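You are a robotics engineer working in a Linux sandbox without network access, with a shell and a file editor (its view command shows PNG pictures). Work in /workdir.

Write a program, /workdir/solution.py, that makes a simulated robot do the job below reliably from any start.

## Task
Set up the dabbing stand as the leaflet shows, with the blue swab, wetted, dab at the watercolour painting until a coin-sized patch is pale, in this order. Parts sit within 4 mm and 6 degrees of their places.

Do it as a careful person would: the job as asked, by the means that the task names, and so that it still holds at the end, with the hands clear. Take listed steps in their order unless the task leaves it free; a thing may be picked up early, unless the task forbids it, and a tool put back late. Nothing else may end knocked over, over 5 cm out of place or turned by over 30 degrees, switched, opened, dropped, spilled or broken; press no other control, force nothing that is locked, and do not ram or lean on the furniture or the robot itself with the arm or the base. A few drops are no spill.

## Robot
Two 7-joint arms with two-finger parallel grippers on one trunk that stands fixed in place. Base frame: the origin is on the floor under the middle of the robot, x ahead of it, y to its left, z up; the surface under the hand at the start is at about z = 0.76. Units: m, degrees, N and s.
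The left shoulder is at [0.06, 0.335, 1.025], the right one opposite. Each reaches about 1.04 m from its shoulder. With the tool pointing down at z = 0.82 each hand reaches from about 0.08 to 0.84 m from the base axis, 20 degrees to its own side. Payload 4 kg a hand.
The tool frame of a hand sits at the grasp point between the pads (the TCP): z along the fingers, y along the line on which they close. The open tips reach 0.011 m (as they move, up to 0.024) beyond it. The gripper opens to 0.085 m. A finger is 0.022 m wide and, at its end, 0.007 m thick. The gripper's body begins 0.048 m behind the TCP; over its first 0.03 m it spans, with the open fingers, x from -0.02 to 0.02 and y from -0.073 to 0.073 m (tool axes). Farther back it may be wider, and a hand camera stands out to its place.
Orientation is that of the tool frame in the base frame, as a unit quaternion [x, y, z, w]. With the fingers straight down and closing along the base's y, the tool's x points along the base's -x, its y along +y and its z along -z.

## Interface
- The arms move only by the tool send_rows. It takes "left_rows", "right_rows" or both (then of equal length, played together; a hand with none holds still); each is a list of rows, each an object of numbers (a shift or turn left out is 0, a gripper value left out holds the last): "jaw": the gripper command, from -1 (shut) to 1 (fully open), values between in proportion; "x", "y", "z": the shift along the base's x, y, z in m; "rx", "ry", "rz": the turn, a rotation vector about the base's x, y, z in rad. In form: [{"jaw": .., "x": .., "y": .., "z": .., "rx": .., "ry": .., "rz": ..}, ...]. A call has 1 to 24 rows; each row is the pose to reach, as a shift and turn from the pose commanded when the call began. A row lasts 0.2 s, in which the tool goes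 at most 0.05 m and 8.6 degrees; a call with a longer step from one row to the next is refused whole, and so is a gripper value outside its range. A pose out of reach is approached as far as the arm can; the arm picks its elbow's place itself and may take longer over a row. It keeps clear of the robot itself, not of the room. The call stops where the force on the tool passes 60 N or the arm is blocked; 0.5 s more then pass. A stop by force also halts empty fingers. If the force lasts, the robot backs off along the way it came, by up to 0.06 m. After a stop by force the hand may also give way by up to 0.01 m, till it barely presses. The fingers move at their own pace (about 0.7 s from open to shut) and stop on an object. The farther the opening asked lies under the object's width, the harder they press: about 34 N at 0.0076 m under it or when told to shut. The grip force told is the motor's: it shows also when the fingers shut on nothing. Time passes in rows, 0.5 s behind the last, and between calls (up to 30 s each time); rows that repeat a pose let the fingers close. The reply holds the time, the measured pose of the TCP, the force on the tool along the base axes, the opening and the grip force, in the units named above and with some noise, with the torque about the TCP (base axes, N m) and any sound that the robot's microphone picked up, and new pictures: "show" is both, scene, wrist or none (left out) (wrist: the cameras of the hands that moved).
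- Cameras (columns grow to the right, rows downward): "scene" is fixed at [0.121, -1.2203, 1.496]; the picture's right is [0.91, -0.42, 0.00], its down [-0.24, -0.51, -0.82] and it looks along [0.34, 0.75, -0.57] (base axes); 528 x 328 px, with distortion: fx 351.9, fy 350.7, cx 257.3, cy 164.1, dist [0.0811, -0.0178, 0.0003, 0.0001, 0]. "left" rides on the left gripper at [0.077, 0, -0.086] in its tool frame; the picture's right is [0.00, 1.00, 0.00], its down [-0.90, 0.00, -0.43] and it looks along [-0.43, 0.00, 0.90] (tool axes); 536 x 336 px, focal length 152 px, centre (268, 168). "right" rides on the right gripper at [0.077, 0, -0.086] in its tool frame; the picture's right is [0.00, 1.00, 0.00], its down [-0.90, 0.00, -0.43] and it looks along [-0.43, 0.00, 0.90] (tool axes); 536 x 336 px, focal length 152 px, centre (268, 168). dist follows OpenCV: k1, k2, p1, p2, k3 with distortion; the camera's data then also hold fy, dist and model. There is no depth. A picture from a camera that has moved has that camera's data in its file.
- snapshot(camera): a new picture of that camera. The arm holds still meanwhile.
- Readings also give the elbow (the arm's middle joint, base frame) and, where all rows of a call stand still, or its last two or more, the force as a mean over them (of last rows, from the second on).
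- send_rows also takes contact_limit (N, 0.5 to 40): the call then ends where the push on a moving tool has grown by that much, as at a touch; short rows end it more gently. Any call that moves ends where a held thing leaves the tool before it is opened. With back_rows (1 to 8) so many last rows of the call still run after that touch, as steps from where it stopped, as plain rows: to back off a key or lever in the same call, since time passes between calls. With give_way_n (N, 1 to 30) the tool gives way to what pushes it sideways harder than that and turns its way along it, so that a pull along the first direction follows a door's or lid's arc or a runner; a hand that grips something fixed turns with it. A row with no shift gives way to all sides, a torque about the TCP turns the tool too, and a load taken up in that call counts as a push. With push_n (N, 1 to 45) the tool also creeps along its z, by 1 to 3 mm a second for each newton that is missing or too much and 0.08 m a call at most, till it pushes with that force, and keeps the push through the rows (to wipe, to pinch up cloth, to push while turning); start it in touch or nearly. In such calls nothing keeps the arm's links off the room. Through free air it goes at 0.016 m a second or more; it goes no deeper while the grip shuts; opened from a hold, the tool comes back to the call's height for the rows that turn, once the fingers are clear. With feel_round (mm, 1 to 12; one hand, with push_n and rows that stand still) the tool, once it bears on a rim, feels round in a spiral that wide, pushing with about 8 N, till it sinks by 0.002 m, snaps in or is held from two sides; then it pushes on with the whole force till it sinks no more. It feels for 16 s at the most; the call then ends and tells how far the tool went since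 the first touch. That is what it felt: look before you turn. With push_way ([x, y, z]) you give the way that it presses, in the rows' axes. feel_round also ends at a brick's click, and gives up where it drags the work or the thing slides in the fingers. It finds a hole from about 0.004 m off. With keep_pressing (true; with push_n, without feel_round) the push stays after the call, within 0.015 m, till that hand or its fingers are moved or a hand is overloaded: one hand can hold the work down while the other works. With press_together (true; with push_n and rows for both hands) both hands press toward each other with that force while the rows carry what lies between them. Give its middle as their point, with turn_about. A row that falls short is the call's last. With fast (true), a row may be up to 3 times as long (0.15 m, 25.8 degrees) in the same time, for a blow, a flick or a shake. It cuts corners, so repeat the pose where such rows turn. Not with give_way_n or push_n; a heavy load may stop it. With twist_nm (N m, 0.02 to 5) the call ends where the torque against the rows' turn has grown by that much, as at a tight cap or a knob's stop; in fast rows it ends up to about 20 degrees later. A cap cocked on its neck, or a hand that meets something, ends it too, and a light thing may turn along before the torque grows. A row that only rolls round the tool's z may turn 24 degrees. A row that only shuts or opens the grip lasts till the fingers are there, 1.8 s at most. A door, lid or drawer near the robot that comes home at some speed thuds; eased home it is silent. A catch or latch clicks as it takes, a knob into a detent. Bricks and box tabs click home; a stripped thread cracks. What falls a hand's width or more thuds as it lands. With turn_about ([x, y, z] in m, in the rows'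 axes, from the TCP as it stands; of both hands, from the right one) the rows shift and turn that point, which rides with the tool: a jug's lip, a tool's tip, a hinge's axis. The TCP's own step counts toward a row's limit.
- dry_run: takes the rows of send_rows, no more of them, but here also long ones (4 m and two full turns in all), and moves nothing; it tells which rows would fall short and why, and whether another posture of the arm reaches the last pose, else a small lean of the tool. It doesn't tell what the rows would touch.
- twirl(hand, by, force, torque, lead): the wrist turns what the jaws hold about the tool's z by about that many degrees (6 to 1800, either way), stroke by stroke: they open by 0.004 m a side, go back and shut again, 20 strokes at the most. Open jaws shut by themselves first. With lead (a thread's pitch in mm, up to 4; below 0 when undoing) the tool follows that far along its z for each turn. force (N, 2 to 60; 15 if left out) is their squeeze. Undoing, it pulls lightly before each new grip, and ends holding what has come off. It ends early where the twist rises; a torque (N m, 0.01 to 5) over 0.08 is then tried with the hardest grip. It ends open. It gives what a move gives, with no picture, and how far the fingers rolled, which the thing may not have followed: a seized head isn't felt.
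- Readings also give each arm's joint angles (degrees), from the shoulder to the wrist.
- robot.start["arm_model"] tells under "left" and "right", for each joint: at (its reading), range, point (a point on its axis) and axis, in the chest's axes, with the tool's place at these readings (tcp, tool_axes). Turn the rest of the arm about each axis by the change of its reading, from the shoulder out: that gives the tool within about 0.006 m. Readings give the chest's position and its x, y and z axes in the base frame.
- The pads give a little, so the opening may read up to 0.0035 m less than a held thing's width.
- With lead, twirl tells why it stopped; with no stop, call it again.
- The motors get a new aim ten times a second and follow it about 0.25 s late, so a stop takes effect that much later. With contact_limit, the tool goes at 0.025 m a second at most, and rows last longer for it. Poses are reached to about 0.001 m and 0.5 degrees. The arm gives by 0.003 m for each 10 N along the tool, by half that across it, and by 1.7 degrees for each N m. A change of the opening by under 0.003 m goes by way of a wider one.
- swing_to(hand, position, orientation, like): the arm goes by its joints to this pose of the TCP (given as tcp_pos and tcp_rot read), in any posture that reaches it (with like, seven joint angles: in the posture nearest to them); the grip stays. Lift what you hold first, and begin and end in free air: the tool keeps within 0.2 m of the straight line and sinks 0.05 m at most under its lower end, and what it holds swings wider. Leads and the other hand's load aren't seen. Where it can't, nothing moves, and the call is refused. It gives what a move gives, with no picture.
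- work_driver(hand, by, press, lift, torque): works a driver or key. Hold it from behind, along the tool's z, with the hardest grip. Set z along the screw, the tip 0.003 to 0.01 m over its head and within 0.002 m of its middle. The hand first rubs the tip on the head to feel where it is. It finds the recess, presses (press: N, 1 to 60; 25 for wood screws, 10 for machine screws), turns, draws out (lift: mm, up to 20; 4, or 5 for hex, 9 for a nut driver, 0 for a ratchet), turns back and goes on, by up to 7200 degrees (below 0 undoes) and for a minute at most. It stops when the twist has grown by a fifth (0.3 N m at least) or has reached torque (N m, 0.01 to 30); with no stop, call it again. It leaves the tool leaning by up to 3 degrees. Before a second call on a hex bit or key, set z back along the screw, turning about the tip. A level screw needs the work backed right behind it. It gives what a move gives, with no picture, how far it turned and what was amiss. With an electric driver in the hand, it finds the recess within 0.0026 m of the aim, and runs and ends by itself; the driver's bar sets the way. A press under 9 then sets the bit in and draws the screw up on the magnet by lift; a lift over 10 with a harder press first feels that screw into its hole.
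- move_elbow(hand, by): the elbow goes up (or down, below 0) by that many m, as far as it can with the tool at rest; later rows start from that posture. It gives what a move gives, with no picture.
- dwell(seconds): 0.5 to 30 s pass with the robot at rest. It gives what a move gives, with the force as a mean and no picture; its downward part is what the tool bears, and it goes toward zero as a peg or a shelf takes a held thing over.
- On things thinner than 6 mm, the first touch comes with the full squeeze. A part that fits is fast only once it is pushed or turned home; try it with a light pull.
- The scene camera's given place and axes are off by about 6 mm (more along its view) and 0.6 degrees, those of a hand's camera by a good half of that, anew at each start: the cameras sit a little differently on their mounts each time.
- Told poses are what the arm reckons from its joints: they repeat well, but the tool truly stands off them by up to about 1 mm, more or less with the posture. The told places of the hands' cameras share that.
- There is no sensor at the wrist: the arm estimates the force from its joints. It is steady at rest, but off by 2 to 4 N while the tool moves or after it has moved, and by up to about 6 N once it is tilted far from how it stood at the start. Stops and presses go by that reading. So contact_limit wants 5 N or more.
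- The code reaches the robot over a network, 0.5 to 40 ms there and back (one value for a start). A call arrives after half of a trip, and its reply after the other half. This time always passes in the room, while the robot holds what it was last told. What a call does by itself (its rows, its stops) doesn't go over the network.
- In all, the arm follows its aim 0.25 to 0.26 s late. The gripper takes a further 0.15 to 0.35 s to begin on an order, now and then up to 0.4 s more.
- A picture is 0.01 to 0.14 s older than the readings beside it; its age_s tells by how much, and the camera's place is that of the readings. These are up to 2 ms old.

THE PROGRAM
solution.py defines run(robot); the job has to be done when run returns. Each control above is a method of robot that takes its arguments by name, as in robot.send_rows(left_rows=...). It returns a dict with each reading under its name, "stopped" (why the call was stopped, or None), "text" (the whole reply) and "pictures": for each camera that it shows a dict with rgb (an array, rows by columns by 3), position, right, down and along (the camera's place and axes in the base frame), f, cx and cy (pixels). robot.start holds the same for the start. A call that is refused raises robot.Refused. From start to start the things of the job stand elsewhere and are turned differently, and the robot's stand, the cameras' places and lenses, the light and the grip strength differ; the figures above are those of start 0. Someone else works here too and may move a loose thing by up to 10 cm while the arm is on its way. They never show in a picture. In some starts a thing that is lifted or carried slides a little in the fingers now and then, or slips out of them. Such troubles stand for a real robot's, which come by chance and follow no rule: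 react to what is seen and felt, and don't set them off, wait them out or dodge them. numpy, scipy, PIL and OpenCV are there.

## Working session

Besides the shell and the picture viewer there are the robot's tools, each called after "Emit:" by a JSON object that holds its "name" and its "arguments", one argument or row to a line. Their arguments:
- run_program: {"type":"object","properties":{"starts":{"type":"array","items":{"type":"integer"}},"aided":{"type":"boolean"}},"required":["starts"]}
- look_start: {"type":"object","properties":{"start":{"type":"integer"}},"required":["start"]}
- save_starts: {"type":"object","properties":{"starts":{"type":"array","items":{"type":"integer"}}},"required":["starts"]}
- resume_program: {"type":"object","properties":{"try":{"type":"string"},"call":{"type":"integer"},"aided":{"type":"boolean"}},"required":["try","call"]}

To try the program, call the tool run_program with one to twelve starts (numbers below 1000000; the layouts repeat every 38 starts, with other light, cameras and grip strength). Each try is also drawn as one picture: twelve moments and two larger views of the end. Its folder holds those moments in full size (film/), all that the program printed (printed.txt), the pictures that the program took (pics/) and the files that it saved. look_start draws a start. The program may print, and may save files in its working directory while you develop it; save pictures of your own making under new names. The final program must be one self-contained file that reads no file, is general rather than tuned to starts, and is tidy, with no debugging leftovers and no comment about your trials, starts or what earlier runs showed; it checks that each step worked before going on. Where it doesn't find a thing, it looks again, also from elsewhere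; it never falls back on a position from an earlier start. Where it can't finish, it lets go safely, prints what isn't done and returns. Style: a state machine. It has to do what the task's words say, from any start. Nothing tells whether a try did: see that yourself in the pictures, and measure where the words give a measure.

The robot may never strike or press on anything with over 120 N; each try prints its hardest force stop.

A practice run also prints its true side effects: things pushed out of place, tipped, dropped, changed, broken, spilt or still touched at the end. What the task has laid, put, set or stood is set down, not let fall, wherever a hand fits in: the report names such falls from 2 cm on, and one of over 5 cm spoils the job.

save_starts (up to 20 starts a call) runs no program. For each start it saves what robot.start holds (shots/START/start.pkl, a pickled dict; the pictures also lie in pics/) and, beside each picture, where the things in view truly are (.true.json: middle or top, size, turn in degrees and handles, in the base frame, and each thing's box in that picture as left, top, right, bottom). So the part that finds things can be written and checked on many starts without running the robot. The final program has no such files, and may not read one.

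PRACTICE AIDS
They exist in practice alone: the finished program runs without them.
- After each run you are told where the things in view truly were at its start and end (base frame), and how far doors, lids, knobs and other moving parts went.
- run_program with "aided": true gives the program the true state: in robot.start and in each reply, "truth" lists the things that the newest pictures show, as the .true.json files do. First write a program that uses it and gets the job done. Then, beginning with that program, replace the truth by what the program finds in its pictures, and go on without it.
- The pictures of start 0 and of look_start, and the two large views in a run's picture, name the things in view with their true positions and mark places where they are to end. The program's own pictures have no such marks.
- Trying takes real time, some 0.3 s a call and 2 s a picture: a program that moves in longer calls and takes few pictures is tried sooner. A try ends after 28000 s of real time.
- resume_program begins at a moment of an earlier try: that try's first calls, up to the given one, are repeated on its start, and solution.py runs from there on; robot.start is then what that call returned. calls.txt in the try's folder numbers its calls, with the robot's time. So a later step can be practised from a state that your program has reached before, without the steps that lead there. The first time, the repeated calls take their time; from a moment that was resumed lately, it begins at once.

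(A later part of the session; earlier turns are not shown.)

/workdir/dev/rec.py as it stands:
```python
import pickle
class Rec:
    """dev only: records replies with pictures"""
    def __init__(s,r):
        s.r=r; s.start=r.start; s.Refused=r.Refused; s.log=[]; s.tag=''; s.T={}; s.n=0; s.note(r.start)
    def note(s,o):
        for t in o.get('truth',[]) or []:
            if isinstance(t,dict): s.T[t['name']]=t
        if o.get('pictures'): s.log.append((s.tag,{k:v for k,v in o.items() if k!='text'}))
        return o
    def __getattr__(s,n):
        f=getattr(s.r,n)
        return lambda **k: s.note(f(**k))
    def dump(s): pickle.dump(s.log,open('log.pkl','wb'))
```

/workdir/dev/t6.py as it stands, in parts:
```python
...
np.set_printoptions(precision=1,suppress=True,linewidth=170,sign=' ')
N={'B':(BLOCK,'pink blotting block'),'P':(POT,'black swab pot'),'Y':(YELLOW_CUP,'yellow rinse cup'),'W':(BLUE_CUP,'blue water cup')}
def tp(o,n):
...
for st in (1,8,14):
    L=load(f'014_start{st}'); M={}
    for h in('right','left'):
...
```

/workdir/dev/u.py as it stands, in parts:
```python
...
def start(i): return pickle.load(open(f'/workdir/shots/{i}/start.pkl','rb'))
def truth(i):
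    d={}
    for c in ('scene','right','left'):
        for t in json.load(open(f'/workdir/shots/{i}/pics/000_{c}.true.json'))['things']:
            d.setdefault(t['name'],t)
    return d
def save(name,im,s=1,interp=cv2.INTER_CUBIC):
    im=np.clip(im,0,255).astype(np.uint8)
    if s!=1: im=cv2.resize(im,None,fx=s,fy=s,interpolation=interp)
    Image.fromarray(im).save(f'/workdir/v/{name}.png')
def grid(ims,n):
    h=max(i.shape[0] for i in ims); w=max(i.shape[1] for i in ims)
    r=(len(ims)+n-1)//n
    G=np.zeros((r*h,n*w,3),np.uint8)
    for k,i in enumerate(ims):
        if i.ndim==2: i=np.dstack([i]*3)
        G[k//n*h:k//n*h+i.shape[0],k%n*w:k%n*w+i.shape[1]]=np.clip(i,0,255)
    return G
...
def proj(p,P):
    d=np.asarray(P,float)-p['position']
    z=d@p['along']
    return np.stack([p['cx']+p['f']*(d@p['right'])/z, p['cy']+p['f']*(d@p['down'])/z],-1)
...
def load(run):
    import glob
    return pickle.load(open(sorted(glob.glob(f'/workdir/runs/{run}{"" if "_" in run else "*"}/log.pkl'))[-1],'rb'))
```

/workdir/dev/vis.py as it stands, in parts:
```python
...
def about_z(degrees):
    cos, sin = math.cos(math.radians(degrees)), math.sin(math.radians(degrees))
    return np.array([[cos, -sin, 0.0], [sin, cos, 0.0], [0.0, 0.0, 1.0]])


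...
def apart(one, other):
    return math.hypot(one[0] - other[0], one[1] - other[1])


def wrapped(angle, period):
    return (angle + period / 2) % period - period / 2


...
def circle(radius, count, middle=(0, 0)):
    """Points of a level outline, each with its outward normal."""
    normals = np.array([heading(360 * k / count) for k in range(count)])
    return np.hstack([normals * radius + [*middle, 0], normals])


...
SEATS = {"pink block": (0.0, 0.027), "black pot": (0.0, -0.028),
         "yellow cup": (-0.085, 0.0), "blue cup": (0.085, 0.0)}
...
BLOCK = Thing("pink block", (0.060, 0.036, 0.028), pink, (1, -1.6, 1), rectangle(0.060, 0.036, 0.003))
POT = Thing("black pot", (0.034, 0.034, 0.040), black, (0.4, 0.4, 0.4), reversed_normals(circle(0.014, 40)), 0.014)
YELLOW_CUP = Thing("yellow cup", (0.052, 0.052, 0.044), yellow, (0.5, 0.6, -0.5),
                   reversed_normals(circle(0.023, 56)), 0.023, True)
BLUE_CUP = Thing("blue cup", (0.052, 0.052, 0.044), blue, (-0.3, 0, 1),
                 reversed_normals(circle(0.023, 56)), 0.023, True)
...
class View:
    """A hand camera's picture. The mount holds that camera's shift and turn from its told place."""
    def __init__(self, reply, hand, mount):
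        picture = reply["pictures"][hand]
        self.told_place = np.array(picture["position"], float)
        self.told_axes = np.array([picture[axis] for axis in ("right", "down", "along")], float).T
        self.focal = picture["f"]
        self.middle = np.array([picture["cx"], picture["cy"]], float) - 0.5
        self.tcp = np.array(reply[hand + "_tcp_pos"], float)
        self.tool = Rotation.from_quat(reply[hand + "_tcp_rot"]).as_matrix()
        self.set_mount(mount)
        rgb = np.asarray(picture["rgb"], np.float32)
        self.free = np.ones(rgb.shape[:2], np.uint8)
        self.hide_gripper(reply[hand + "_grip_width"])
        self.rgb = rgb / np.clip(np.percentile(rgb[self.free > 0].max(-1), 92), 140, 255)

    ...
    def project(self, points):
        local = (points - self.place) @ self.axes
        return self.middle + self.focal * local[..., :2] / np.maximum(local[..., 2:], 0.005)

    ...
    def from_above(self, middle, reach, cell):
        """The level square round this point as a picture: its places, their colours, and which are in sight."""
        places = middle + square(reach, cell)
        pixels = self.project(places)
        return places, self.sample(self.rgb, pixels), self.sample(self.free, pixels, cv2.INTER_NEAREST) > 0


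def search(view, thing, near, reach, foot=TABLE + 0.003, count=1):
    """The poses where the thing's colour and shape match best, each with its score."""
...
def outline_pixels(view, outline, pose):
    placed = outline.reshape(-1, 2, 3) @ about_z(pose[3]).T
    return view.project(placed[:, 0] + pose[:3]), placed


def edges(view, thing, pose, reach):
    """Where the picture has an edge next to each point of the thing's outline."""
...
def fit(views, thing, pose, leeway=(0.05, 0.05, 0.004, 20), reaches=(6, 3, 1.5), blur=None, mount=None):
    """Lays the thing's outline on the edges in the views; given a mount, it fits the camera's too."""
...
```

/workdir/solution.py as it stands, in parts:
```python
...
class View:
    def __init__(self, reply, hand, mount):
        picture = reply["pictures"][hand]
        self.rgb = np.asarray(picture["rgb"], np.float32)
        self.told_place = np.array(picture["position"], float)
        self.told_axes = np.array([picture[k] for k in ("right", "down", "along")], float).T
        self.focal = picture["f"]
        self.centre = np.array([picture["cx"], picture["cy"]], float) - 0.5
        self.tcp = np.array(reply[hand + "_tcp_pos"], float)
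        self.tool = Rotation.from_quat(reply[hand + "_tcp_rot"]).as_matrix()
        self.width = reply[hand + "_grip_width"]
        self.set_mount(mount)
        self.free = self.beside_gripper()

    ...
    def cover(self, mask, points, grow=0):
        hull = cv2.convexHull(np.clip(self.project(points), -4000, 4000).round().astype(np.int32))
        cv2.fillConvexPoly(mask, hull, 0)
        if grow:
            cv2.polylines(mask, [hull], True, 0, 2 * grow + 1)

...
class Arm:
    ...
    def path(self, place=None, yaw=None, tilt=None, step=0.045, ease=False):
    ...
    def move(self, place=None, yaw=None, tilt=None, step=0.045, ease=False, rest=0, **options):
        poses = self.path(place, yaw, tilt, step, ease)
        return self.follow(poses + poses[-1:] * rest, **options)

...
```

```bash
cd /workdir/dev; cat > t7.py <<'E'
from u import *
from vis import *
np.set_printoptions(precision=1,suppress=True,linewidth=170,sign=' ')
N={'B':(BLOCK,'pink blotting block'),'P':(POT,'black swab pot'),'Y':(YELLOW_CUP,'yellow rinse cup'),'W':(BLUE_CUP,'blue water cup')}
ims=[]
for st in (8,14):
    L=load(f'014_start{st}')
    for s,(k,n) in N.items():
        O={t[2:]:o for t,o in L if t.startswith(s+' ')}; h=list(O['high']['pictures'])[0]; out=[]
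        for t in('shut','lift','over','near','in','free'):
            o=O[t]; v=View(o,h,np.zeros(6)); T=[x for x in o['truth'] if x['name']==n][0]; p=np.array([*T['centre'][:2],T['centre'][2]+k.height/2,T['yaw']])
            out.append('%s %s t%d y%.0f'%(t,(p[:3]-v.tcp)@v.tool*1e3,T['tilt'],wrapped(T['yaw']-math.degrees(math.atan2(-v.tool[1,0],-v.tool[0,0])),180)))
            if t in('shut','near'):
                f=fit([v],k,p,leeway=(.01,.01,.0002,5),reaches=(8,3,1.5)); e,nn,sh,vi=edges(v,k,f.pose,3); c=v.project(f.pose[:3]).round().astype(int); S=4
                im=np.asarray(o['pictures'][h]['rgb']).copy(); im[v.free==0]//=2; im[v.free==0,1]+=40
                im=cv2.resize(im[c[1]-48:c[1]+48,c[0]-48:c[0]+48],None,fx=S,fy=S,interpolation=2)
                for q in outline_pixels(v,k.outline,f.pose)[0]: cv2.circle(im,tuple(((q-c+48.5)*S).astype(int)),1,(0,255,0),-1)
                for q in e[sh]: cv2.circle(im,tuple(((q-c+48.5)*S).astype(int)),1,(255,0,0),-1)
                ims.append(im)
        print(st,s,' | '.join(out))
save('a',grid(ims,4))
E
python3 t7.py
```

```text
8 B shut [ 0.1 -0.7 10.4] t0 y-0 | lift [-0.  -0.6 10.1] t0 y-0 | over [ 0.2 -1.2 14.4] t0 y0 | near [ 0.1 -1.1 17.4] t0 y0 | in [ 0.5 -0.1 17.7] t0 y0 | free [ 0.5 -0.2 17.7] t0 y1
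8 P shut [ 0.2 -0.3  5.1] t0 y-84 | lift [ 0.3 -0.1  5.1] t0 y-84 | over [ 0.6  0.3  5.1] t0 y-84 | near [ 0.2 -0.2  4.4] t0 y-84 | in [ 0.7  0.7  4.9] t0 y-84 | free [ 0.6  1.   4.9] t0 y-84
8 Y shut [-0.  -0.3  0. ] t0 y70 | lift [-0.7 -0.9  0.3] t0 y70 | over [-0.2 -0.5  0.2] t0 y70 | near [-0.6 -0.3  0.3] t0 y70 | in [-0.6  0.2 -0.2] t0 y70 | free [-0.4 -0.  -0.1] t0 y70
8 W shut [-0.4  0.   0.6] t0 y-19 | lift [ 0.3  0.3  0.9] t0 y-19 | over [-0.3  0.3  0.7] t0 y-19 | near [ 0.2 -0.4  0.4] t0 y-19 | in [ 0.2  0.6  0.5] t0 y-19 | free [ 0.4 -0.2  0.5] t0 y-18
14 B shut [-0.4 -0.5 10.4] t0 y-0 | lift [ 0.1 -0.5  9.8] t0 y-0 | over [-0.2  0.3 10.2] t0 y0 | near [-0.4  0.3 10.3] t0 y0 | in [-0.6  0.1 10. ] t0 y0 | free [-0.6  0.4 10.2] t0 y0
14 P shut [-0.5 -0.3  5. ] t0 y-37 | lift [-0.3  0.1  4.7] t0 y-37 | over [-0.6  0.   4.6] t0 y-37 | near [-0.3 -0.4  4.4] t0 y-37 | in [-0.2 -0.4  5.1] t0 y-37 | free [-0.3 -0.4  5.2] t0 y-37
14 Y shut [-1.2 -0.5  0.8] t0 y-7 | lift [-0.8 -0.   1. ] t0 y-7 | over [-0.7 -0.4  0.5] t0 y-7 | near [-0.8  0.4  1.1] t0 y-7 | in [-1.1  0.5  0.7] t0 y-7 | free [-0.8  0.7  0.8] t0 y-7
14 W shut [ 1.  -0.3  0.9] t0 y-57 | lift [ 0.4 -0.6  1.2] t0 y-57 | over [ 0.3  0.3  1.2] t0 y-57 | near [-0.2  0.1  0.5] t0 y-57 | in [ 0.4 -0.1  1.3] t3 y-57 | free [-0.8 -0.9  8.7] t0 y-57
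```

View /workdir/v/a.png

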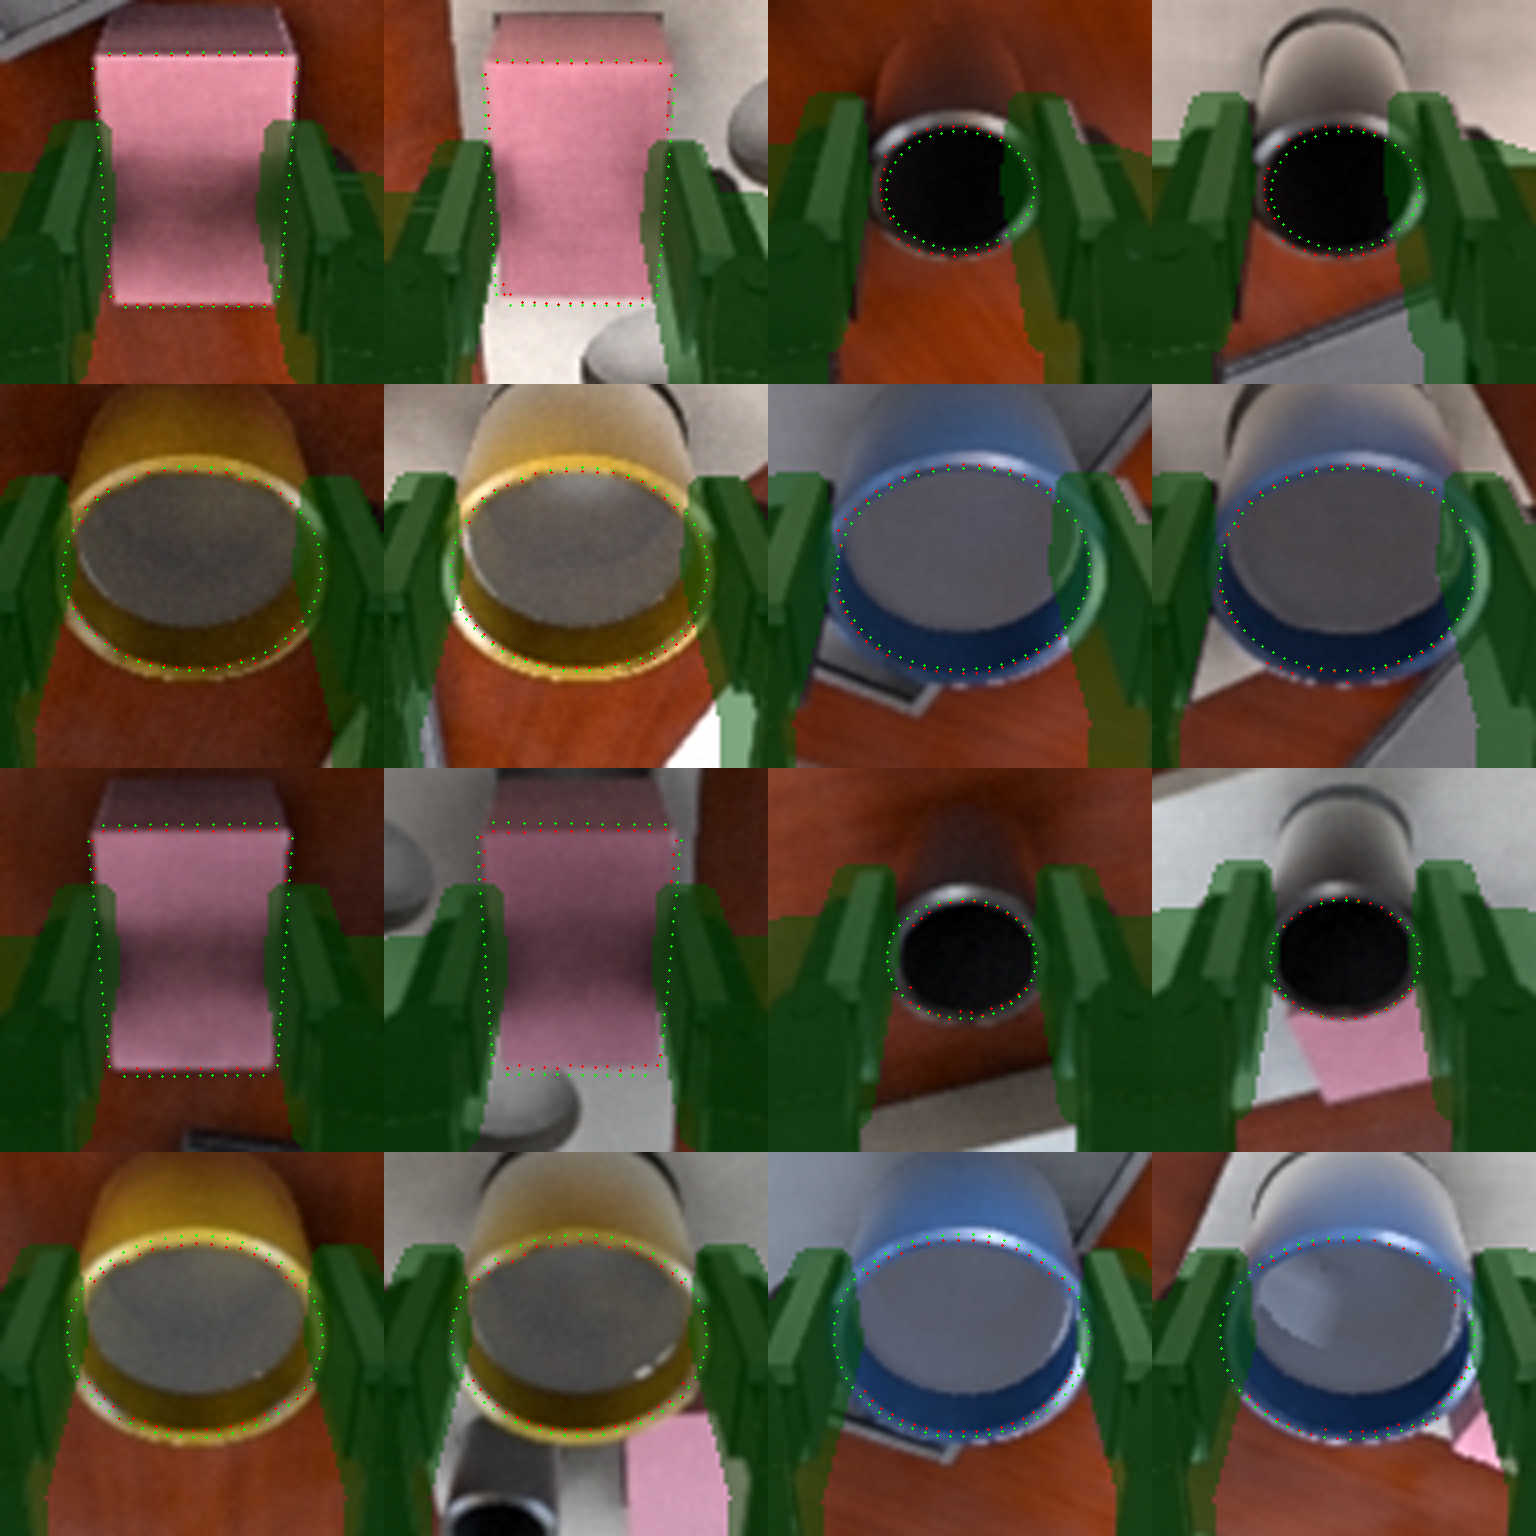

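```bash
cd /workdir/dev; cat > t8.py <<'E'
from u import *
from vis import *
N={BLOCK:'pink blotting block',POT:'black swab pot',YELLOW_CUP:'yellow rinse cup',BLUE_CUP:'blue water cup'}
S={'l':np.array([.06,.335]),'r':np.array([.06,-.335])}
rng=np.random.default_rng(0); W=[]; bad=0;n=0; mins=[]; cups=[]; sw=[]
for i in range(38):
    T=truth(i); st=T['stone dabbing stand']
    for k,nm in N.items():
        c=np.array(T[nm]['centre'][:2]); g=(np.array(st['centre'])+about_z(st['yaw'])@[*SEATS[k.name],0])[:2]
        f=lambda c:min(max(np.linalg.norm(c-s),np.linalg.norm(g-s)) for s in S.values())
        W.append((round(f(c),3),i,k.name)); mins.append((round(min(np.linalg.norm(c-s) for s in S.values()),3),i,k.name))
        if k.hollow: cups.append((round(np.linalg.norm(g-S['l']),3),i,k.name,g.round(3).tolist()))
        for _ in range(50):
            a=rng.uniform(0,6.28); n+=1; bad+=f(c+rng.uniform(.05,.1)*np.array([np.cos(a),np.sin(a)]))>.712
    if 'blue swab' in T: sw.append(round(np.linalg.norm(T['blue swab']['centre'][:2]-S['l']),3))
print(sorted(W)[-8:],bad/n); print(sorted(mins)[:6]); print(sorted(cups)[:6],sorted(cups)[-4:]); print(min(sw),max(sw))
print({tuple(truth(i)['watercolour painting']['centre'][:2]) for i in range(38)})
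F=[]
for i in range(0,38):
    s=start(i); T=truth(i); v=View(s,'right',np.zeros(6))
    F+=[(round(sc,2),p[:2].round(2).tolist()) for sc,p in search(v,POT,np.array([.36,-.05,0]),.6,count=5) if apart(p,T['black swab pot']['centre'])>.06 and p[0]>.3]
print(sorted(F)[-14:])
E
python3 t8.py
cat > t9.py <<'E'
from u import *
from vis import *
ims=[]
for st in (8,14):
    L=load(f'014_start{st}'); o=[o for t,o in L if t=='paint far'][1]; v=View(o,'right',np.zeros(6))
    c=[t for t in o['truth'] if t['name']=='watercolour painting'][0]['centre']
    P,rgb,seen=v.from_above(np.array([c[0],c[1]+.07,.761]),.11,.001)
    ims+=[rgb*230,np.dstack([(1-rgb.min(-1)/rgb.max(-1))*300]*3)]
save('a',grid(ims,4),2)
E
python3 t9.py
```

```text
[(np.float64(0.616), 37, 'blue cup'), (np.float64(0.623), 25, 'black pot'), (np.float64(0.628), 34, 'blue cup'), (np.float64(0.63), 15, 'blue cup'), (np.float64(0.634), 13, 'blue cup'), (np.float64(0.635), 36, 'blue cup'), (np.float64(0.637), 28, 'blue cup'), (np.float64(0.638), 37, 'black pot')] 0.0007894736842105263
[(np.float64(0.234), 32, 'pink block'), (np.float64(0.235), 25, 'pink block'), (np.float64(0.236), 21, 'pink block'), (np.float64(0.247), 18, 'pink block'), (np.float64(0.248), 6, 'pink block'), (np.float64(0.25), 17, 'yellow cup')]
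[(np.float64(0.359), 26, 'blue cup', [0.312, 0.08]), (np.float64(0.425), 29, 'yellow cup', [0.289, -0.023]), (np.float64(0.426), 31, 'blue cup', [0.297, -0.019]), (np.float64(0.434), 19, 'yellow cup', [0.415, 0.085]), (np.float64(0.435), 11, 'yellow cup', [0.424, 0.096]), (np.float64(0.444), 17, 'blue cup', [0.342, -0.008])] [(np.float64(0.733), 6, 'blue cup', [0.436, -0.295]), (np.float64(0.735), 21, 'yellow cup', [0.478, -0.269]), (np.float64(0.75), 27, 'blue cup', [0.491, -0.279]), (np.float64(0.766), 7, 'blue cup', [0.477, -0.308])]
0.621 0.721
{(0.729, -0.172), (0.679, -0.172), (0.729, -0.222), (0.679, -0.072), (0.729, -0.122), (0.729, -0.272), (0.679, -0.122), (0.679, -0.272)}
[(0.21, [0.62, -0.07]), (0.21, [0.81, 0.32]), (0.22, [0.93, -0.2]), (0.23, [0.35, -0.14]), (0.23, [0.75, 0.39]), (0.23, [0.82, 0.32]), (0.24, [0.75, 0.32]), (0.26, [0.93, -0.1]), (0.26, [0.93, -0.03]), (0.27, [0.39, 0.15]), (0.27, [0.94, -0.05]), (0.31, [0.38, 0.08]), (0.32, [0.89, -0.18]), (0.32, [0.93, -0.22])]
```

View /workdir/v/a.png

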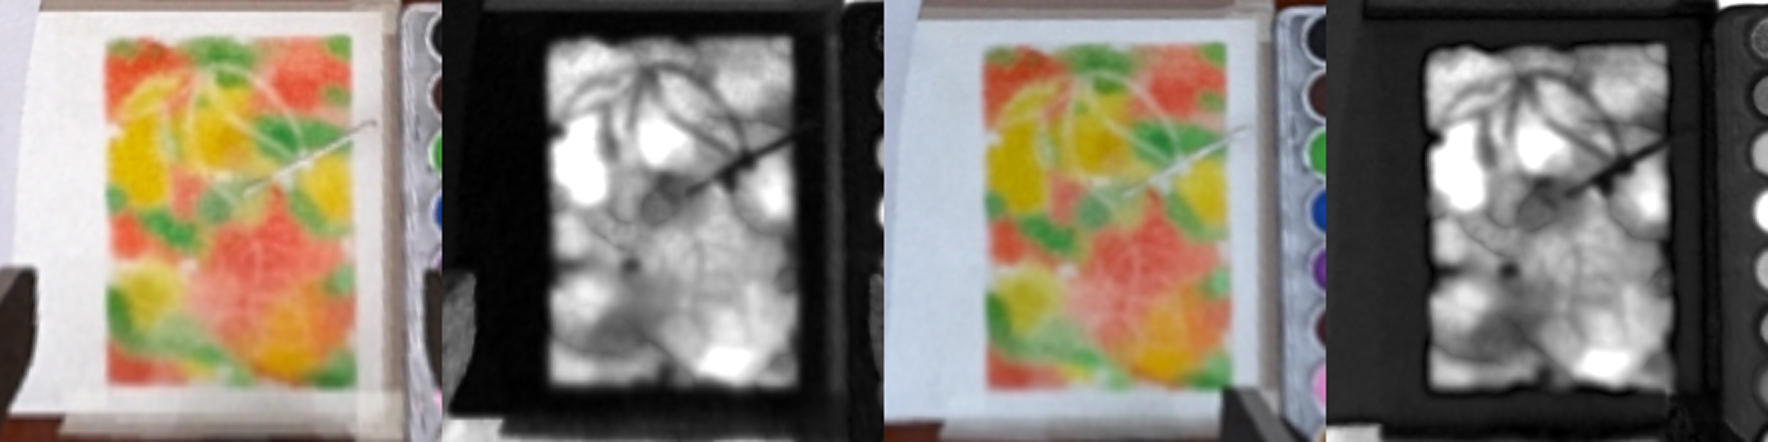

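```bash
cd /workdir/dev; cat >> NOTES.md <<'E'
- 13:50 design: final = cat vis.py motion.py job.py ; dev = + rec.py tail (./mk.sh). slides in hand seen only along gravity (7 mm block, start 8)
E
cat > vis.py <<'E'
"""Sets up the dabbing stand, then dabs a coin-sized patch of the painting pale with the wet blue swab."""
import copy
import math
from collections import Counter
from dataclasses import dataclass
from typing import Callable

import cv2
import numpy as np
from scipy.optimize import least_squares
from scipy.spatial.transform import Rotation

UP = np.array([0.0, 0.0, 1.0])
TABLE = 0.76


class Setback(Exception):
    """A step did not work out; the job decides anew what to do."""


# ---------------------------------------------------------------- geometry

def turn(vector):
    return Rotation.from_rotvec(vector).as_matrix()


def about_z(degrees):
    cos, sin = math.cos(math.radians(degrees)), math.sin(math.radians(degrees))
    return np.array([[cos, -sin, 0.0], [sin, cos, 0.0], [0.0, 0.0, 1.0]])


def heading(degrees):
    return about_z(degrees)[:, 0]


def at_height(place, z):
    return np.array([place[0], place[1], z])


def apart(one, other):
    return math.hypot(one[0] - other[0], one[1] - other[1])


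def wrapped(angle, period):
    return (angle + period / 2) % period - period / 2


def ramp(value, low, high):
    return np.clip((value - low) / (high - low), 0, 1)


def box_corners(xs, ys, zs):
    return np.array([(x, y, z) for x in xs for y in ys for z in zs])


def square(reach, cell):
    """A level grid of points round the origin, with x down its rows and y along them."""
    steps = np.arange(-round(reach / cell), round(reach / cell) + 1) * cell
    return np.stack(np.meshgrid(steps, steps, [0.0], indexing="ij"), -1)[:, :, 0]


def circle(radius, count, middle=(0, 0)):
    """Points of a level outline, each with its outward normal."""
    normals = np.array([heading(360 * k / count) for k in range(count)])
    return np.hstack([normals * radius + [*middle, 0], normals])


def rectangle(length, width, gap, middle=(0, 0)):
    points = []
    for quarter in range(4):
        normal, along = heading(90 * quarter), heading(90 * quarter + 90)
        out, side = (width / 2, length / 2) if quarter % 2 else (length / 2, width / 2)
        for share in np.linspace(-1, 1, round(2 * side / gap)):
            points.append(np.r_[normal * out + along * share * (side - 0.003) + [*middle, 0], normal])
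    return np.array(points)


def hole(outline):
    return outline * [1, 1, 1, -1, -1, -1]


def tip_reach(opening):
    """How far the fingertips reach beyond the TCP."""
    return 0.024 - 0.013 * (max(opening, 0.0) / 0.085) ** 2.5


# ---------------------------------------------------------------- what the things look like

def tints(rgb):
    """Red and blue against green, as log ratios."""
    logs = np.log(np.maximum(rgb, 0) + 0.02)
    return logs[..., 0] - logs[..., 1], logs[..., 2] - logs[..., 1]


def saturation(rgb):
    return 1 - rgb.min(-1) / np.maximum(rgb.max(-1), 0.02)


def pink(rgb):
    warm, cool = tints(rgb)
    return ramp(warm, 0.1, 0.28) * ramp(warm, 0.7, 0.55) * ramp(cool, -0.05, 0.05) * ramp(rgb[..., 0], 0.3, 0.55)


def black(rgb):
    return ramp(rgb.max(-1), 0.32, 0.12)


def yellow(rgb):
    warm, cool = tints(rgb)
    return ramp(warm, 0.55, 0.3) * ramp(cool, -0.2, -0.5) * ramp(rgb[..., 1], 0.15, 0.4)


def blue(rgb):
    warm, cool = tints(rgb)
    return ramp(cool - warm, 0.1, 0.6) * ramp(rgb[..., 2], 0.1, 0.35)


def stone(rgb):
    return ramp(abs(tints(rgb)[0]), 0.45, 0.2) * np.minimum(rgb[..., 1] + 0.1, 1)


def painted(rgb):
    return ramp(saturation(rgb), 0.2, 0.4) * ramp(rgb.max(-1), 0.6, 0.75)


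@dataclass(frozen=True, eq=False)
class Thing:
    """A thing, known by its top face. Its pose is that face's middle and turn: x, y, z, degrees."""
    name: str
    size: tuple
    colour: Callable            # from 0 to 1: how much a pixel looks like the thing
    least_score: float
    tone: tuple = None          # a mix of red, green and blue that falls along the outline's normals
    outline: np.ndarray = None
    shape: str = "box"          # as its colour shows from above: box, disc or ring
    grip_depth: float = 0.0

    @property
    def height(self):
        return self.size[2]

    @property
    def is_round(self):
        return self.shape != "box"

    def bulk(self, pose):
        """Points whose hull holds the thing."""
        if self.is_round:
            rim = circle(self.size[0] / 2, 12)[:, :3]
            points = np.vstack([rim, rim - UP * self.height])
        else:
            points = box_corners((-0.5, 0.5), (-0.5, 0.5), (-1, 0)) * self.size
        return pose[:3] + points @ about_z(pose[3]).T

    def beyond(self, local):
        """How far these points of the thing's own frame lie outside it, seen from above."""
        if self.is_round:
            return np.linalg.norm(local[..., :2], axis=-1) - self.size[0] / 2
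        return np.maximum(abs(local[..., 0]) - self.size[0] / 2, abs(local[..., 1]) - self.size[1] / 2)

    def stencils(self, cell, yaw):
        """Where the thing's colour shows, then the halves of its surround, where it should not."""
        local = square(math.hypot(*self.size[:2]) / 2 + 0.02, cell) @ about_z(yaw)
        beyond = self.beyond(local)
        inside, around = beyond < -0.002, (beyond > 0.003) & (beyond < 0.015)
        if self.shape == "ring":
            inside, around = abs(beyond + 0.002) < 0.002, (around & (beyond < 0.009)) | (beyond < -0.009)
        halves = [around & (side * local[..., axis] > 0) for axis in (0, 1) for side in (-1, 1)]
        return np.float32([inside, *halves])


BLOCK = Thing("pink block", (0.060, 0.036, 0.028), pink, 0.45, (1, -1.6, 1),
              rectangle(0.060, 0.036, 0.003), "box", 0.015)
POT = Thing("black pot", (0.034, 0.034, 0.040), black, 0.33, (0.4, 0.4, 0.4),
            hole(circle(0.014, 40)), "disc", 0.023)
YELLOW_CUP = Thing("yellow cup", (0.052, 0.052, 0.044), yellow, 0.3, (0.5, 0.6, -0.5),
                   hole(circle(0.023, 56)), "ring", 0.027)
BLUE_CUP = Thing("blue cup", (0.052, 0.052, 0.044), blue, 0.22, (-0.3, 0, 1),
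                 hole(circle(0.023, 56)), "ring", 0.027)

# The leaflet's steps in their order, each with the part's recess in the stand's frame.
SEATS = {BLOCK: (0.0, 0.027), POT: (0.0, -0.028), YELLOW_CUP: (-0.085, 0.0), BLUE_CUP: (0.085, 0.0)}
SEAT_DEPTH = 0.012

STAND = Thing("stand", (0.244, 0.112, 0.024), stone, 0.35, (0, 0.5, 0.5), np.vstack([
    rectangle(0.244, 0.112, 0.005),
    hole(rectangle(0.062, 0.038, 0.005, SEATS[BLOCK])),
    hole(circle(0.018, 22, SEATS[POT])),
    hole(circle(0.027, 32, SEATS[YELLOW_CUP])),
    hole(circle(0.027, 32, SEATS[BLUE_CUP]))]))
HOLDER = Thing("swab holder", (0.044, 0.044, 0.024), stone, 0.25, (0, 0.5, 0.5), rectangle(0.044, 0.044, 0.003))
PAINTING = Thing("painting", (0.171, 0.122, 0.001), painted, 0.5)

HOLE_DEPTH = 0.018      # of the swab holder
COTTON = 0.015          # length of the swab's end


# ---------------------------------------------------------------- seeing

class View:
    """A hand camera's picture. The mount holds that camera's shift and turn from its told place."""

    def __init__(self, reply, hand, mount):
        picture = reply["pictures"][hand]
        self.told_place = np.array(picture["position"], float)
        self.told_axes = np.array([picture[axis] for axis in ("right", "down", "along")], float).T
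        self.focal = picture["f"]
        self.middle = np.array([picture["cx"], picture["cy"]], float) - 0.5
        self.set_mount(mount)
        rgb = np.asarray(picture["rgb"], np.float32)
        self.free = np.ones(rgb.shape[:2], np.uint8)
        tool = Rotation.from_quat(reply[hand + "_tcp_rot"]).as_matrix()
        for piece in self.gripper_pieces(reply[hand + "_grip_width"]):
            self.hide(reply[hand + "_tcp_pos"] + piece @ tool.T, 1)
        self.rgb = rgb / np.clip(np.percentile(rgb[self.free > 0].max(-1), 92), 140, 255)

    @staticmethod
    def gripper_pieces(opening):
        half, tip = opening / 2, tip_reach(opening)
        yield box_corners((-0.03, 0.018), (-0.04, 0.04), (-0.075, -0.052))
        for side in (-1, 1):
            yield box_corners((-0.011, 0.011), (side * half, side * (half + 0.008)), (tip - 0.04, tip))
            yield np.vstack([
                box_corners((-0.014, 0.014), (side * (half + 0.005), side * (half + 0.014)), (tip - 0.022,)),
                box_corners((-0.02, 0.02), (side * (half + 0.005), side * (half + 0.03)), (tip - 0.045,)),
                box_corners((-0.02, 0.02), (side * 0.012, side * (0.05 + half / 2)), (-0.075,))])

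    def set_mount(self, mount):
        self.place = self.told_place + self.told_axes @ mount[:3]
        self.axes = self.told_axes @ turn(mount[3:])

    def project(self, points):
        local = (points - self.place) @ self.axes
        return self.middle + self.focal * local[..., :2] / np.maximum(local[..., 2:], 0.005)

    def hide(self, points, margin):
        hull = cv2.convexHull(np.clip(self.project(points), -4000, 4000).round().astype(np.int32))
        cv2.fillConvexPoly(self.free, hull, 0)
        cv2.polylines(self.free, [hull], True, 0, 2 * margin + 1)

    def without(self, bulks):
        """The same view, less what these bodies cover."""
        view = copy.copy(self)
        view.free = self.free.copy()
        for points in bulks:
            view.hide(points, 2)
        return view

    @staticmethod
    def sample(image, pixels, how=cv2.INTER_LINEAR):
        pixels = pixels.astype(np.float32)
        return cv2.remap(image, pixels[..., 0], pixels[..., 1], how, borderValue=0)

    def colours(self, places):
        """The colours at a grid of places, and which of them are in sight."""
        pixels = self.project(places)
        return self.sample(self.rgb, pixels), self.sample(self.free, pixels, cv2.INTER_NEAREST) > 0


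def search(view, thing, near, reach, foot=TABLE):
    """Up to three rough poses where the thing's colour and shape show, each after its score, best first."""
    cell, yaw_step = (0.006, 6) if thing.size[0] > 0.1 else (0.002, 15)
    places = at_height(near, foot + thing.height) + square(reach + thing.size[0], cell)
    rgb, seen = view.colours(places)
    seen = seen.astype(np.float32)
    colour = thing.colour(rgb).astype(np.float32) * seen
    yaws = [0] if thing.is_round else range(0, 90 if thing.size[0] == thing.size[1] else 180, yaw_step)
    scores = []
    for yaw in yaws:
        means, in_sight = [], True
        for stencil, needed in zip(thing.stencils(cell, yaw), (0.7, 0.3, 0.3, 0.3, 0.3)):
            weight = cv2.filter2D(seen, -1, stencil, borderType=cv2.BORDER_CONSTANT)
            means.append(cv2.filter2D(colour, -1, stencil, borderType=cv2.BORDER_CONSTANT) / np.maximum(weight, 1))
            in_sight = in_sight & (weight > needed * stencil.sum())
        scores.append((means[0] - np.max(means[1:], 0)) * in_sight)
    best = np.max(scores, 0) * (np.linalg.norm(places[..., :2] - near[:2], axis=-1) <= reach)
    found = []
    while len(found) < 3 and best.max() > thing.least_score:
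        peak = np.unravel_index(best.argmax(), best.shape)
        found.append((float(best[peak]), np.r_[places[peak], yaws[int(np.argmax([s[peak] for s in scores]))]]))
        best = best * (np.linalg.norm(places - places[peak], axis=-1) > thing.size[0])
    return found


def placed(points, pose):
    return points @ about_z(pose[3]).T + pose[:3]


def edges(view, thing, pose, reach):
    """For each point of the thing's outline: the edge next to it, its normal, and whether it is sharp and in sight."""
    points, outward = thing.outline[:, :3], thing.outline[:, 3:]
    pixels = view.project(placed(points, pose))
    tangents = view.project(placed(points + 1e-4 * np.cross(UP, outward), pose)) - pixels
    normals = tangents[:, ::-1] * [-1, 1] / np.maximum(np.linalg.norm(tangents, axis=1, keepdims=True), 1e-9)
    steps = np.arange(-reach - 0.75, reach + 0.76, 0.25)
    probes = pixels[:, None] + steps[None, :, None] * normals[:, None]
    tone = view.sample(view.rgb @ np.float32(thing.tone), probes, cv2.INTER_CUBIC)
    clear = view.sample(view.free, probes, cv2.INTER_NEAREST) > 0
    fall = (tone[:, :-4] - tone[:, 4:]) * (clear[:, :-4] & clear[:, 4:])
    peak, each = fall[:, 1:-1].argmax(1) + 1, np.arange(len(pixels))
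    before, top, after = fall[each, peak - 1], fall[each, peak], fall[each, peak + 1]
    shift = steps[peak + 2] + 0.125 * (before - after) / np.minimum(before - 2 * top + after, -1e-6)
    visible = clear[:, abs(steps) <= 1.5].all(1)
    sharp = visible & (top > 0.02) & (top >= before) & (top >= after)
    return pixels + shift[:, None] * normals, normals, sharp, visible


@dataclass
class Fit:
    pose: np.ndarray
    mount: np.ndarray
    match: float        # the share of the outline in sight that lies on an edge, in the worst view
    visible: float

    @property
    def good(self):
        return self.match > 0.6 and self.visible > 0.2


def fit(views, thing, pose, leeway, reaches=(6, 3, 1.5), mount=None):
    """Lays the thing's outline on the edges in the views.

    leeway: how far the pose may be off across, in height and in turn. reaches: how many pixels away
    edges are sought, round by round. Given a mount, it fits that too.
    """
    across, height, yaw = leeway
    start = np.r_[pose, 0.0, np.zeros(6) if mount is None else mount]
    spread = np.r_[across, across, height, 0 if thing.is_round else yaw, 0.5,
                   np.repeat([0.008, 0.015], 3) * (mount is not None)]
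    free, guess = spread > 0, np.zeros(np.count_nonzero(spread))

    def unpack(unknowns):
        """The pose, the pixels by which blur shifts the edges, and the mount."""
        values = start.copy()
        values[free] += unknowns * spread[free]
        for each in views if mount is not None else ():
            each.set_mount(values[5:])
        return values

    def misses(unknowns):
        values = unpack(unknowns)
        points = placed(thing.outline[:, :3], values)
        return [(((each.project(points) - pixels) * normals).sum(1) + values[4])[sharp]
                for each, (pixels, normals, sharp, _) in zip(views, found)]

    for reach in reaches:
        found = [edges(view, thing, unpack(guess), reach) for view in views]
        guess = least_squares(lambda unknowns: np.concatenate([*misses(unknowns), 0.4 * unknowns]), guess,
                              loss="cauchy", f_scale=max(0.3, reach / 5), max_nfev=25).x
    result = unpack(guess)
    found = [edges(view, thing, result, 3) for view in views]
    in_sight = [each[3] for each in found]
    match = min(np.sum(abs(miss) < 0.9) / max(seen.sum(), 1) for miss, seen in zip(misses(guess), in_sight))
    return Fit(result[:4], result[5:], float(match), float(min(seen.mean() for seen in in_sight)))


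def along_swab(view, foot, heights, half_width):
    """How blue the picture is at these heights over a swab's foot, at the bluest place across it."""
    across = np.arange(-half_width, half_width + 1e-6, 0.0005)[None, :, None] * view.axes[:, 0]
    rgb, _ = view.colours(foot + heights[:, None, None] * UP + across)
    return ((rgb[..., 2] - rgb[..., 0]) / (rgb[..., 2] + rgb[..., 0] + 0.05)).max(1)


def swab_stands(view, foot):
    return np.mean(along_swab(view, foot, np.arange(0.025, 0.052, 0.001), 0.007) > 0.12) > 0.6


def stick_end(view, foot):
    """How far over this point the blue stick of the held swab meets its cotton; None if that isn't seen."""
    heights = np.arange(-0.008, 0.028, 0.00025)
    blueness = along_swab(view, foot, heights, 0.001)
    stick = np.median(blueness[-16:])
    pale = np.flatnonzero(blueness[:-16] < stick / 2)
    return float(heights[pale[-1]]) if stick > 0.12 and len(pale) else None


def pigment(view, places):
    """How strong the paint is at these places, against the white of the paper."""
    rgb, seen = view.colours(places)
    white = rgb.min(-1) >= np.percentile(rgb.min(-1)[seen], 93)
    return cv2.GaussianBlur(saturation(rgb / rgb[white & seen].mean(0)) * seen, (0, 0), 1)


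E
cat > motion.py <<'E'
# ---------------------------------------------------------------- moving

WRIST = 0.31            # from the TCP back to the wrist
FREE_HEIGHT = 0.95      # from here up, the hand passes over everything in the work area
HOME_POSTURE = [-35, 32, -85, 90, 32, 90, 130]      # elbow out, every joint far from its ends


def pointing(yaw, tilt=0.0):
    """Tool axes with the fingers down, turned by yaw, and their tips swung forward by tilt."""
    return about_z(yaw) @ turn([0, -math.radians(tilt), 0]) @ np.diag([-1.0, 1.0, -1.0])


@dataclass(frozen=True)
class Stance:
    """A pose of the tool. The yaw is not wrapped, so that it tells which way round the wrist goes."""
    place: np.ndarray
    yaw: float
    tilt: float = 0.0

    @property
    def axes(self):
        return pointing(self.yaw, self.tilt)

    @property
    def wrist(self):
        return self.place - WRIST * self.axes[:, 2]

    def shifted(self, by):
        return Stance(self.place + by, self.yaw, self.tilt)

    def at(self, z):
        return Stance(at_height(self.place, z), self.yaw, self.tilt)

    def backed(self, by):
        return self.shifted(-by * self.axes[:, 2])


def way(start, goals, step=0.048, turn_step=7.0):
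    """Stances a row apart on straight lines through the goals, with soft starts and stops."""
    stances = []
    for goal in goals:
        origin = np.r_[start.place, start.yaw, start.tilt]
        change = np.r_[goal.place, goal.yaw, goal.tilt] - origin
        length = max(np.linalg.norm(change[:3]) / step, np.linalg.norm(change[3:]) / turn_step)
        speeds = np.ones(1) if length < 0.25 else np.r_[0.25, 0.7, np.ones(math.ceil(max(length - 1.9, 0))), 0.7, 0.25]
        for values in origin + np.cumsum(speeds / speeds.sum())[:, None] * change:
            stances.append(Stance(values[:3], values[3], values[4]))
        start = goal
    return stances


class Arm:
    def __init__(self, robot, hand):
        self.robot, self.hand = robot, hand
        self.side = 1 if hand == "left" else -1
        self.shoulder = np.array([0.06, 0.335 * self.side, 1.025])
        self.home = Stance(np.array([0.40, 0.22 * self.side, 1.10]), 0.0)
        self.parked = Stance(np.array([0.33, 0.58 * self.side, 1.02]), 70.0 * self.side)
        self.mount = np.zeros(6)
        self.read(robot.start)
        self.adopt(0.0)

    def read(self, reply):
        self.reply = reply
        self.tcp = np.array(reply[self.hand + "_tcp_pos"], float)
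        self.tool = Rotation.from_quat(reply[self.hand + "_tcp_rot"]).as_matrix()
        self.opening = reply[self.hand + "_grip_width"]

    def adopt(self, rough_yaw):
        """Takes the measured pose for the commanded one."""
        yaw = rough_yaw + wrapped(math.degrees(math.atan2(-self.tool[0, 1], self.tool[1, 1])) - rough_yaw, 360)
        tilt = math.degrees(math.atan2(self.tool[:, 2] @ heading(yaw), -self.tool[2, 2]))
        self.aim, self.aim_axes = Stance(self.tcp.copy(), yaw, tilt), self.tool.copy()

    def view(self):
        """The picture that came with the last move."""
        return View(self.reply, self.hand, self.mount)

    def yaw_at(self, place, twist):
        """The yaw that points away from the shoulder, turned by twist the way the wrist has room."""
        return math.degrees(math.atan2(place[1] - self.shoulder[1], place[0] - self.shoulder[0])) + self.side * twist

    def twist_of(self, stance):
        return self.side * (stance.yaw - self.yaw_at(stance.place, 0))

    def stretch(self, stance):
        return float(np.linalg.norm(stance.wrist - self.shoulder))

    def within_reach(self, stance):
        """The stance, drawn in toward the shoulder if it lies too far out."""
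        out = stance.wrist - self.shoulder
        share = math.sqrt(max(0.71 ** 2 - out[2] ** 2, 0.0)) / math.hypot(*out[:2])
        return stance.shifted(at_height(out, 0) * min(share - 1, 0))

    def rows(self, stances, opening=None):
        rows = []
        for stance in stances:
            rotation = Rotation.from_matrix(stance.axes @ self.aim_axes.T).as_rotvec()
            values = map(float, np.r_[stance.place - self.aim.place, rotation])
            rows.append(dict(zip(("x", "y", "z", "rx", "ry", "rz"), values)))
            if opening is not None:
                rows[-1]["jaw"] = float(np.clip(opening / 0.0425 - 1, -1, 1))
        return {self.hand + "_rows": rows}

    def can_pass(self, goals):
        stances, start = [], self.aim
        for goal in goals:
            stances += [Stance((start.place + goal.place) / 2, (start.yaw + goal.yaw) / 2,
                               (start.tilt + goal.tilt) / 2), goal]
            start = goal
        try:
            return "every row is in reach" in self.robot.dry_run(**self.rows(stances))["text"]
        except self.robot.Refused:
            return False

    def follow(self, stances, opening=None, look=False, **feel):
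        """Plays the stances. A call that feels its way tells whether it got through; any other has to."""
        for first in range(0, len(stances), 24):
            batch, goal = stances[first:first + 24], stances[first:first + 24][-1]
            show = "wrist" if look and first + 24 >= len(stances) else "none"
            self.read(self.robot.send_rows(**self.rows(batch, opening), show=show, **feel))
            askew = Rotation.from_matrix(self.tool @ goal.axes.T).magnitude() > math.radians(3)
            if self.reply["stopped"] or askew or np.linalg.norm(self.tcp - goal.place) > 0.004 or "push_n" in feel:
                self.adopt((self.aim.yaw + goal.yaw) / 2)
                if feel:
                    return False
                raise Setback(self.reply["stopped"] or f"the {self.hand} hand fell short")
            self.aim, self.aim_axes = goal, goal.axes
        return True

    def go(self, *goals, step=0.048, **options):
        return self.follow(way(self.aim, goals, step), **options)

    def look(self, *goals, step=0.048, **options):
        stances = way(self.aim, goals, step)
        self.follow(stances + [stances[-1] if stances else self.aim], look=True, **options)
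        return self.view() if self.reply["pictures"] else self.look()

    def grip(self, opening, look=False):
        self.follow([self.aim] * 3, opening, look)

    def risen(self):
        return self.within_reach(self.aim.at(max(self.aim.place[2], FREE_HEIGHT)))

    def withdraw(self, goal):
        """Up and to the goal, as far as the present posture allows."""
        for stance in (self.aim.at(max(self.aim.place[2], TABLE + 0.13)), self.risen(), goal):
            try:
                if np.linalg.norm(stance.place - self.aim.place) > 0.002 or stance is goal:
                    self.go(stance)
            except Setback as trouble:
                print(f"On the way out: {trouble}")

    def go_home(self):
        """Ends in the home posture, whichever way the joints were wound."""
        self.withdraw(self.home)
        self.read(self.robot.swing_to(hand=self.hand, position=self.home.place.tolist(), like=HOME_POSTURE,
                                      orientation=Rotation.from_matrix(self.home.axes).as_quat().tolist()))
        if np.linalg.norm(self.tcp - self.home.place) > 0.004:
            self.adopt(0.0)
            raise Setback(f"the {self.hand} hand did not get home")
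        self.aim, self.aim_axes = self.home, self.home.axes


E
cat > job.py <<'E'
# ---------------------------------------------------------------- the job

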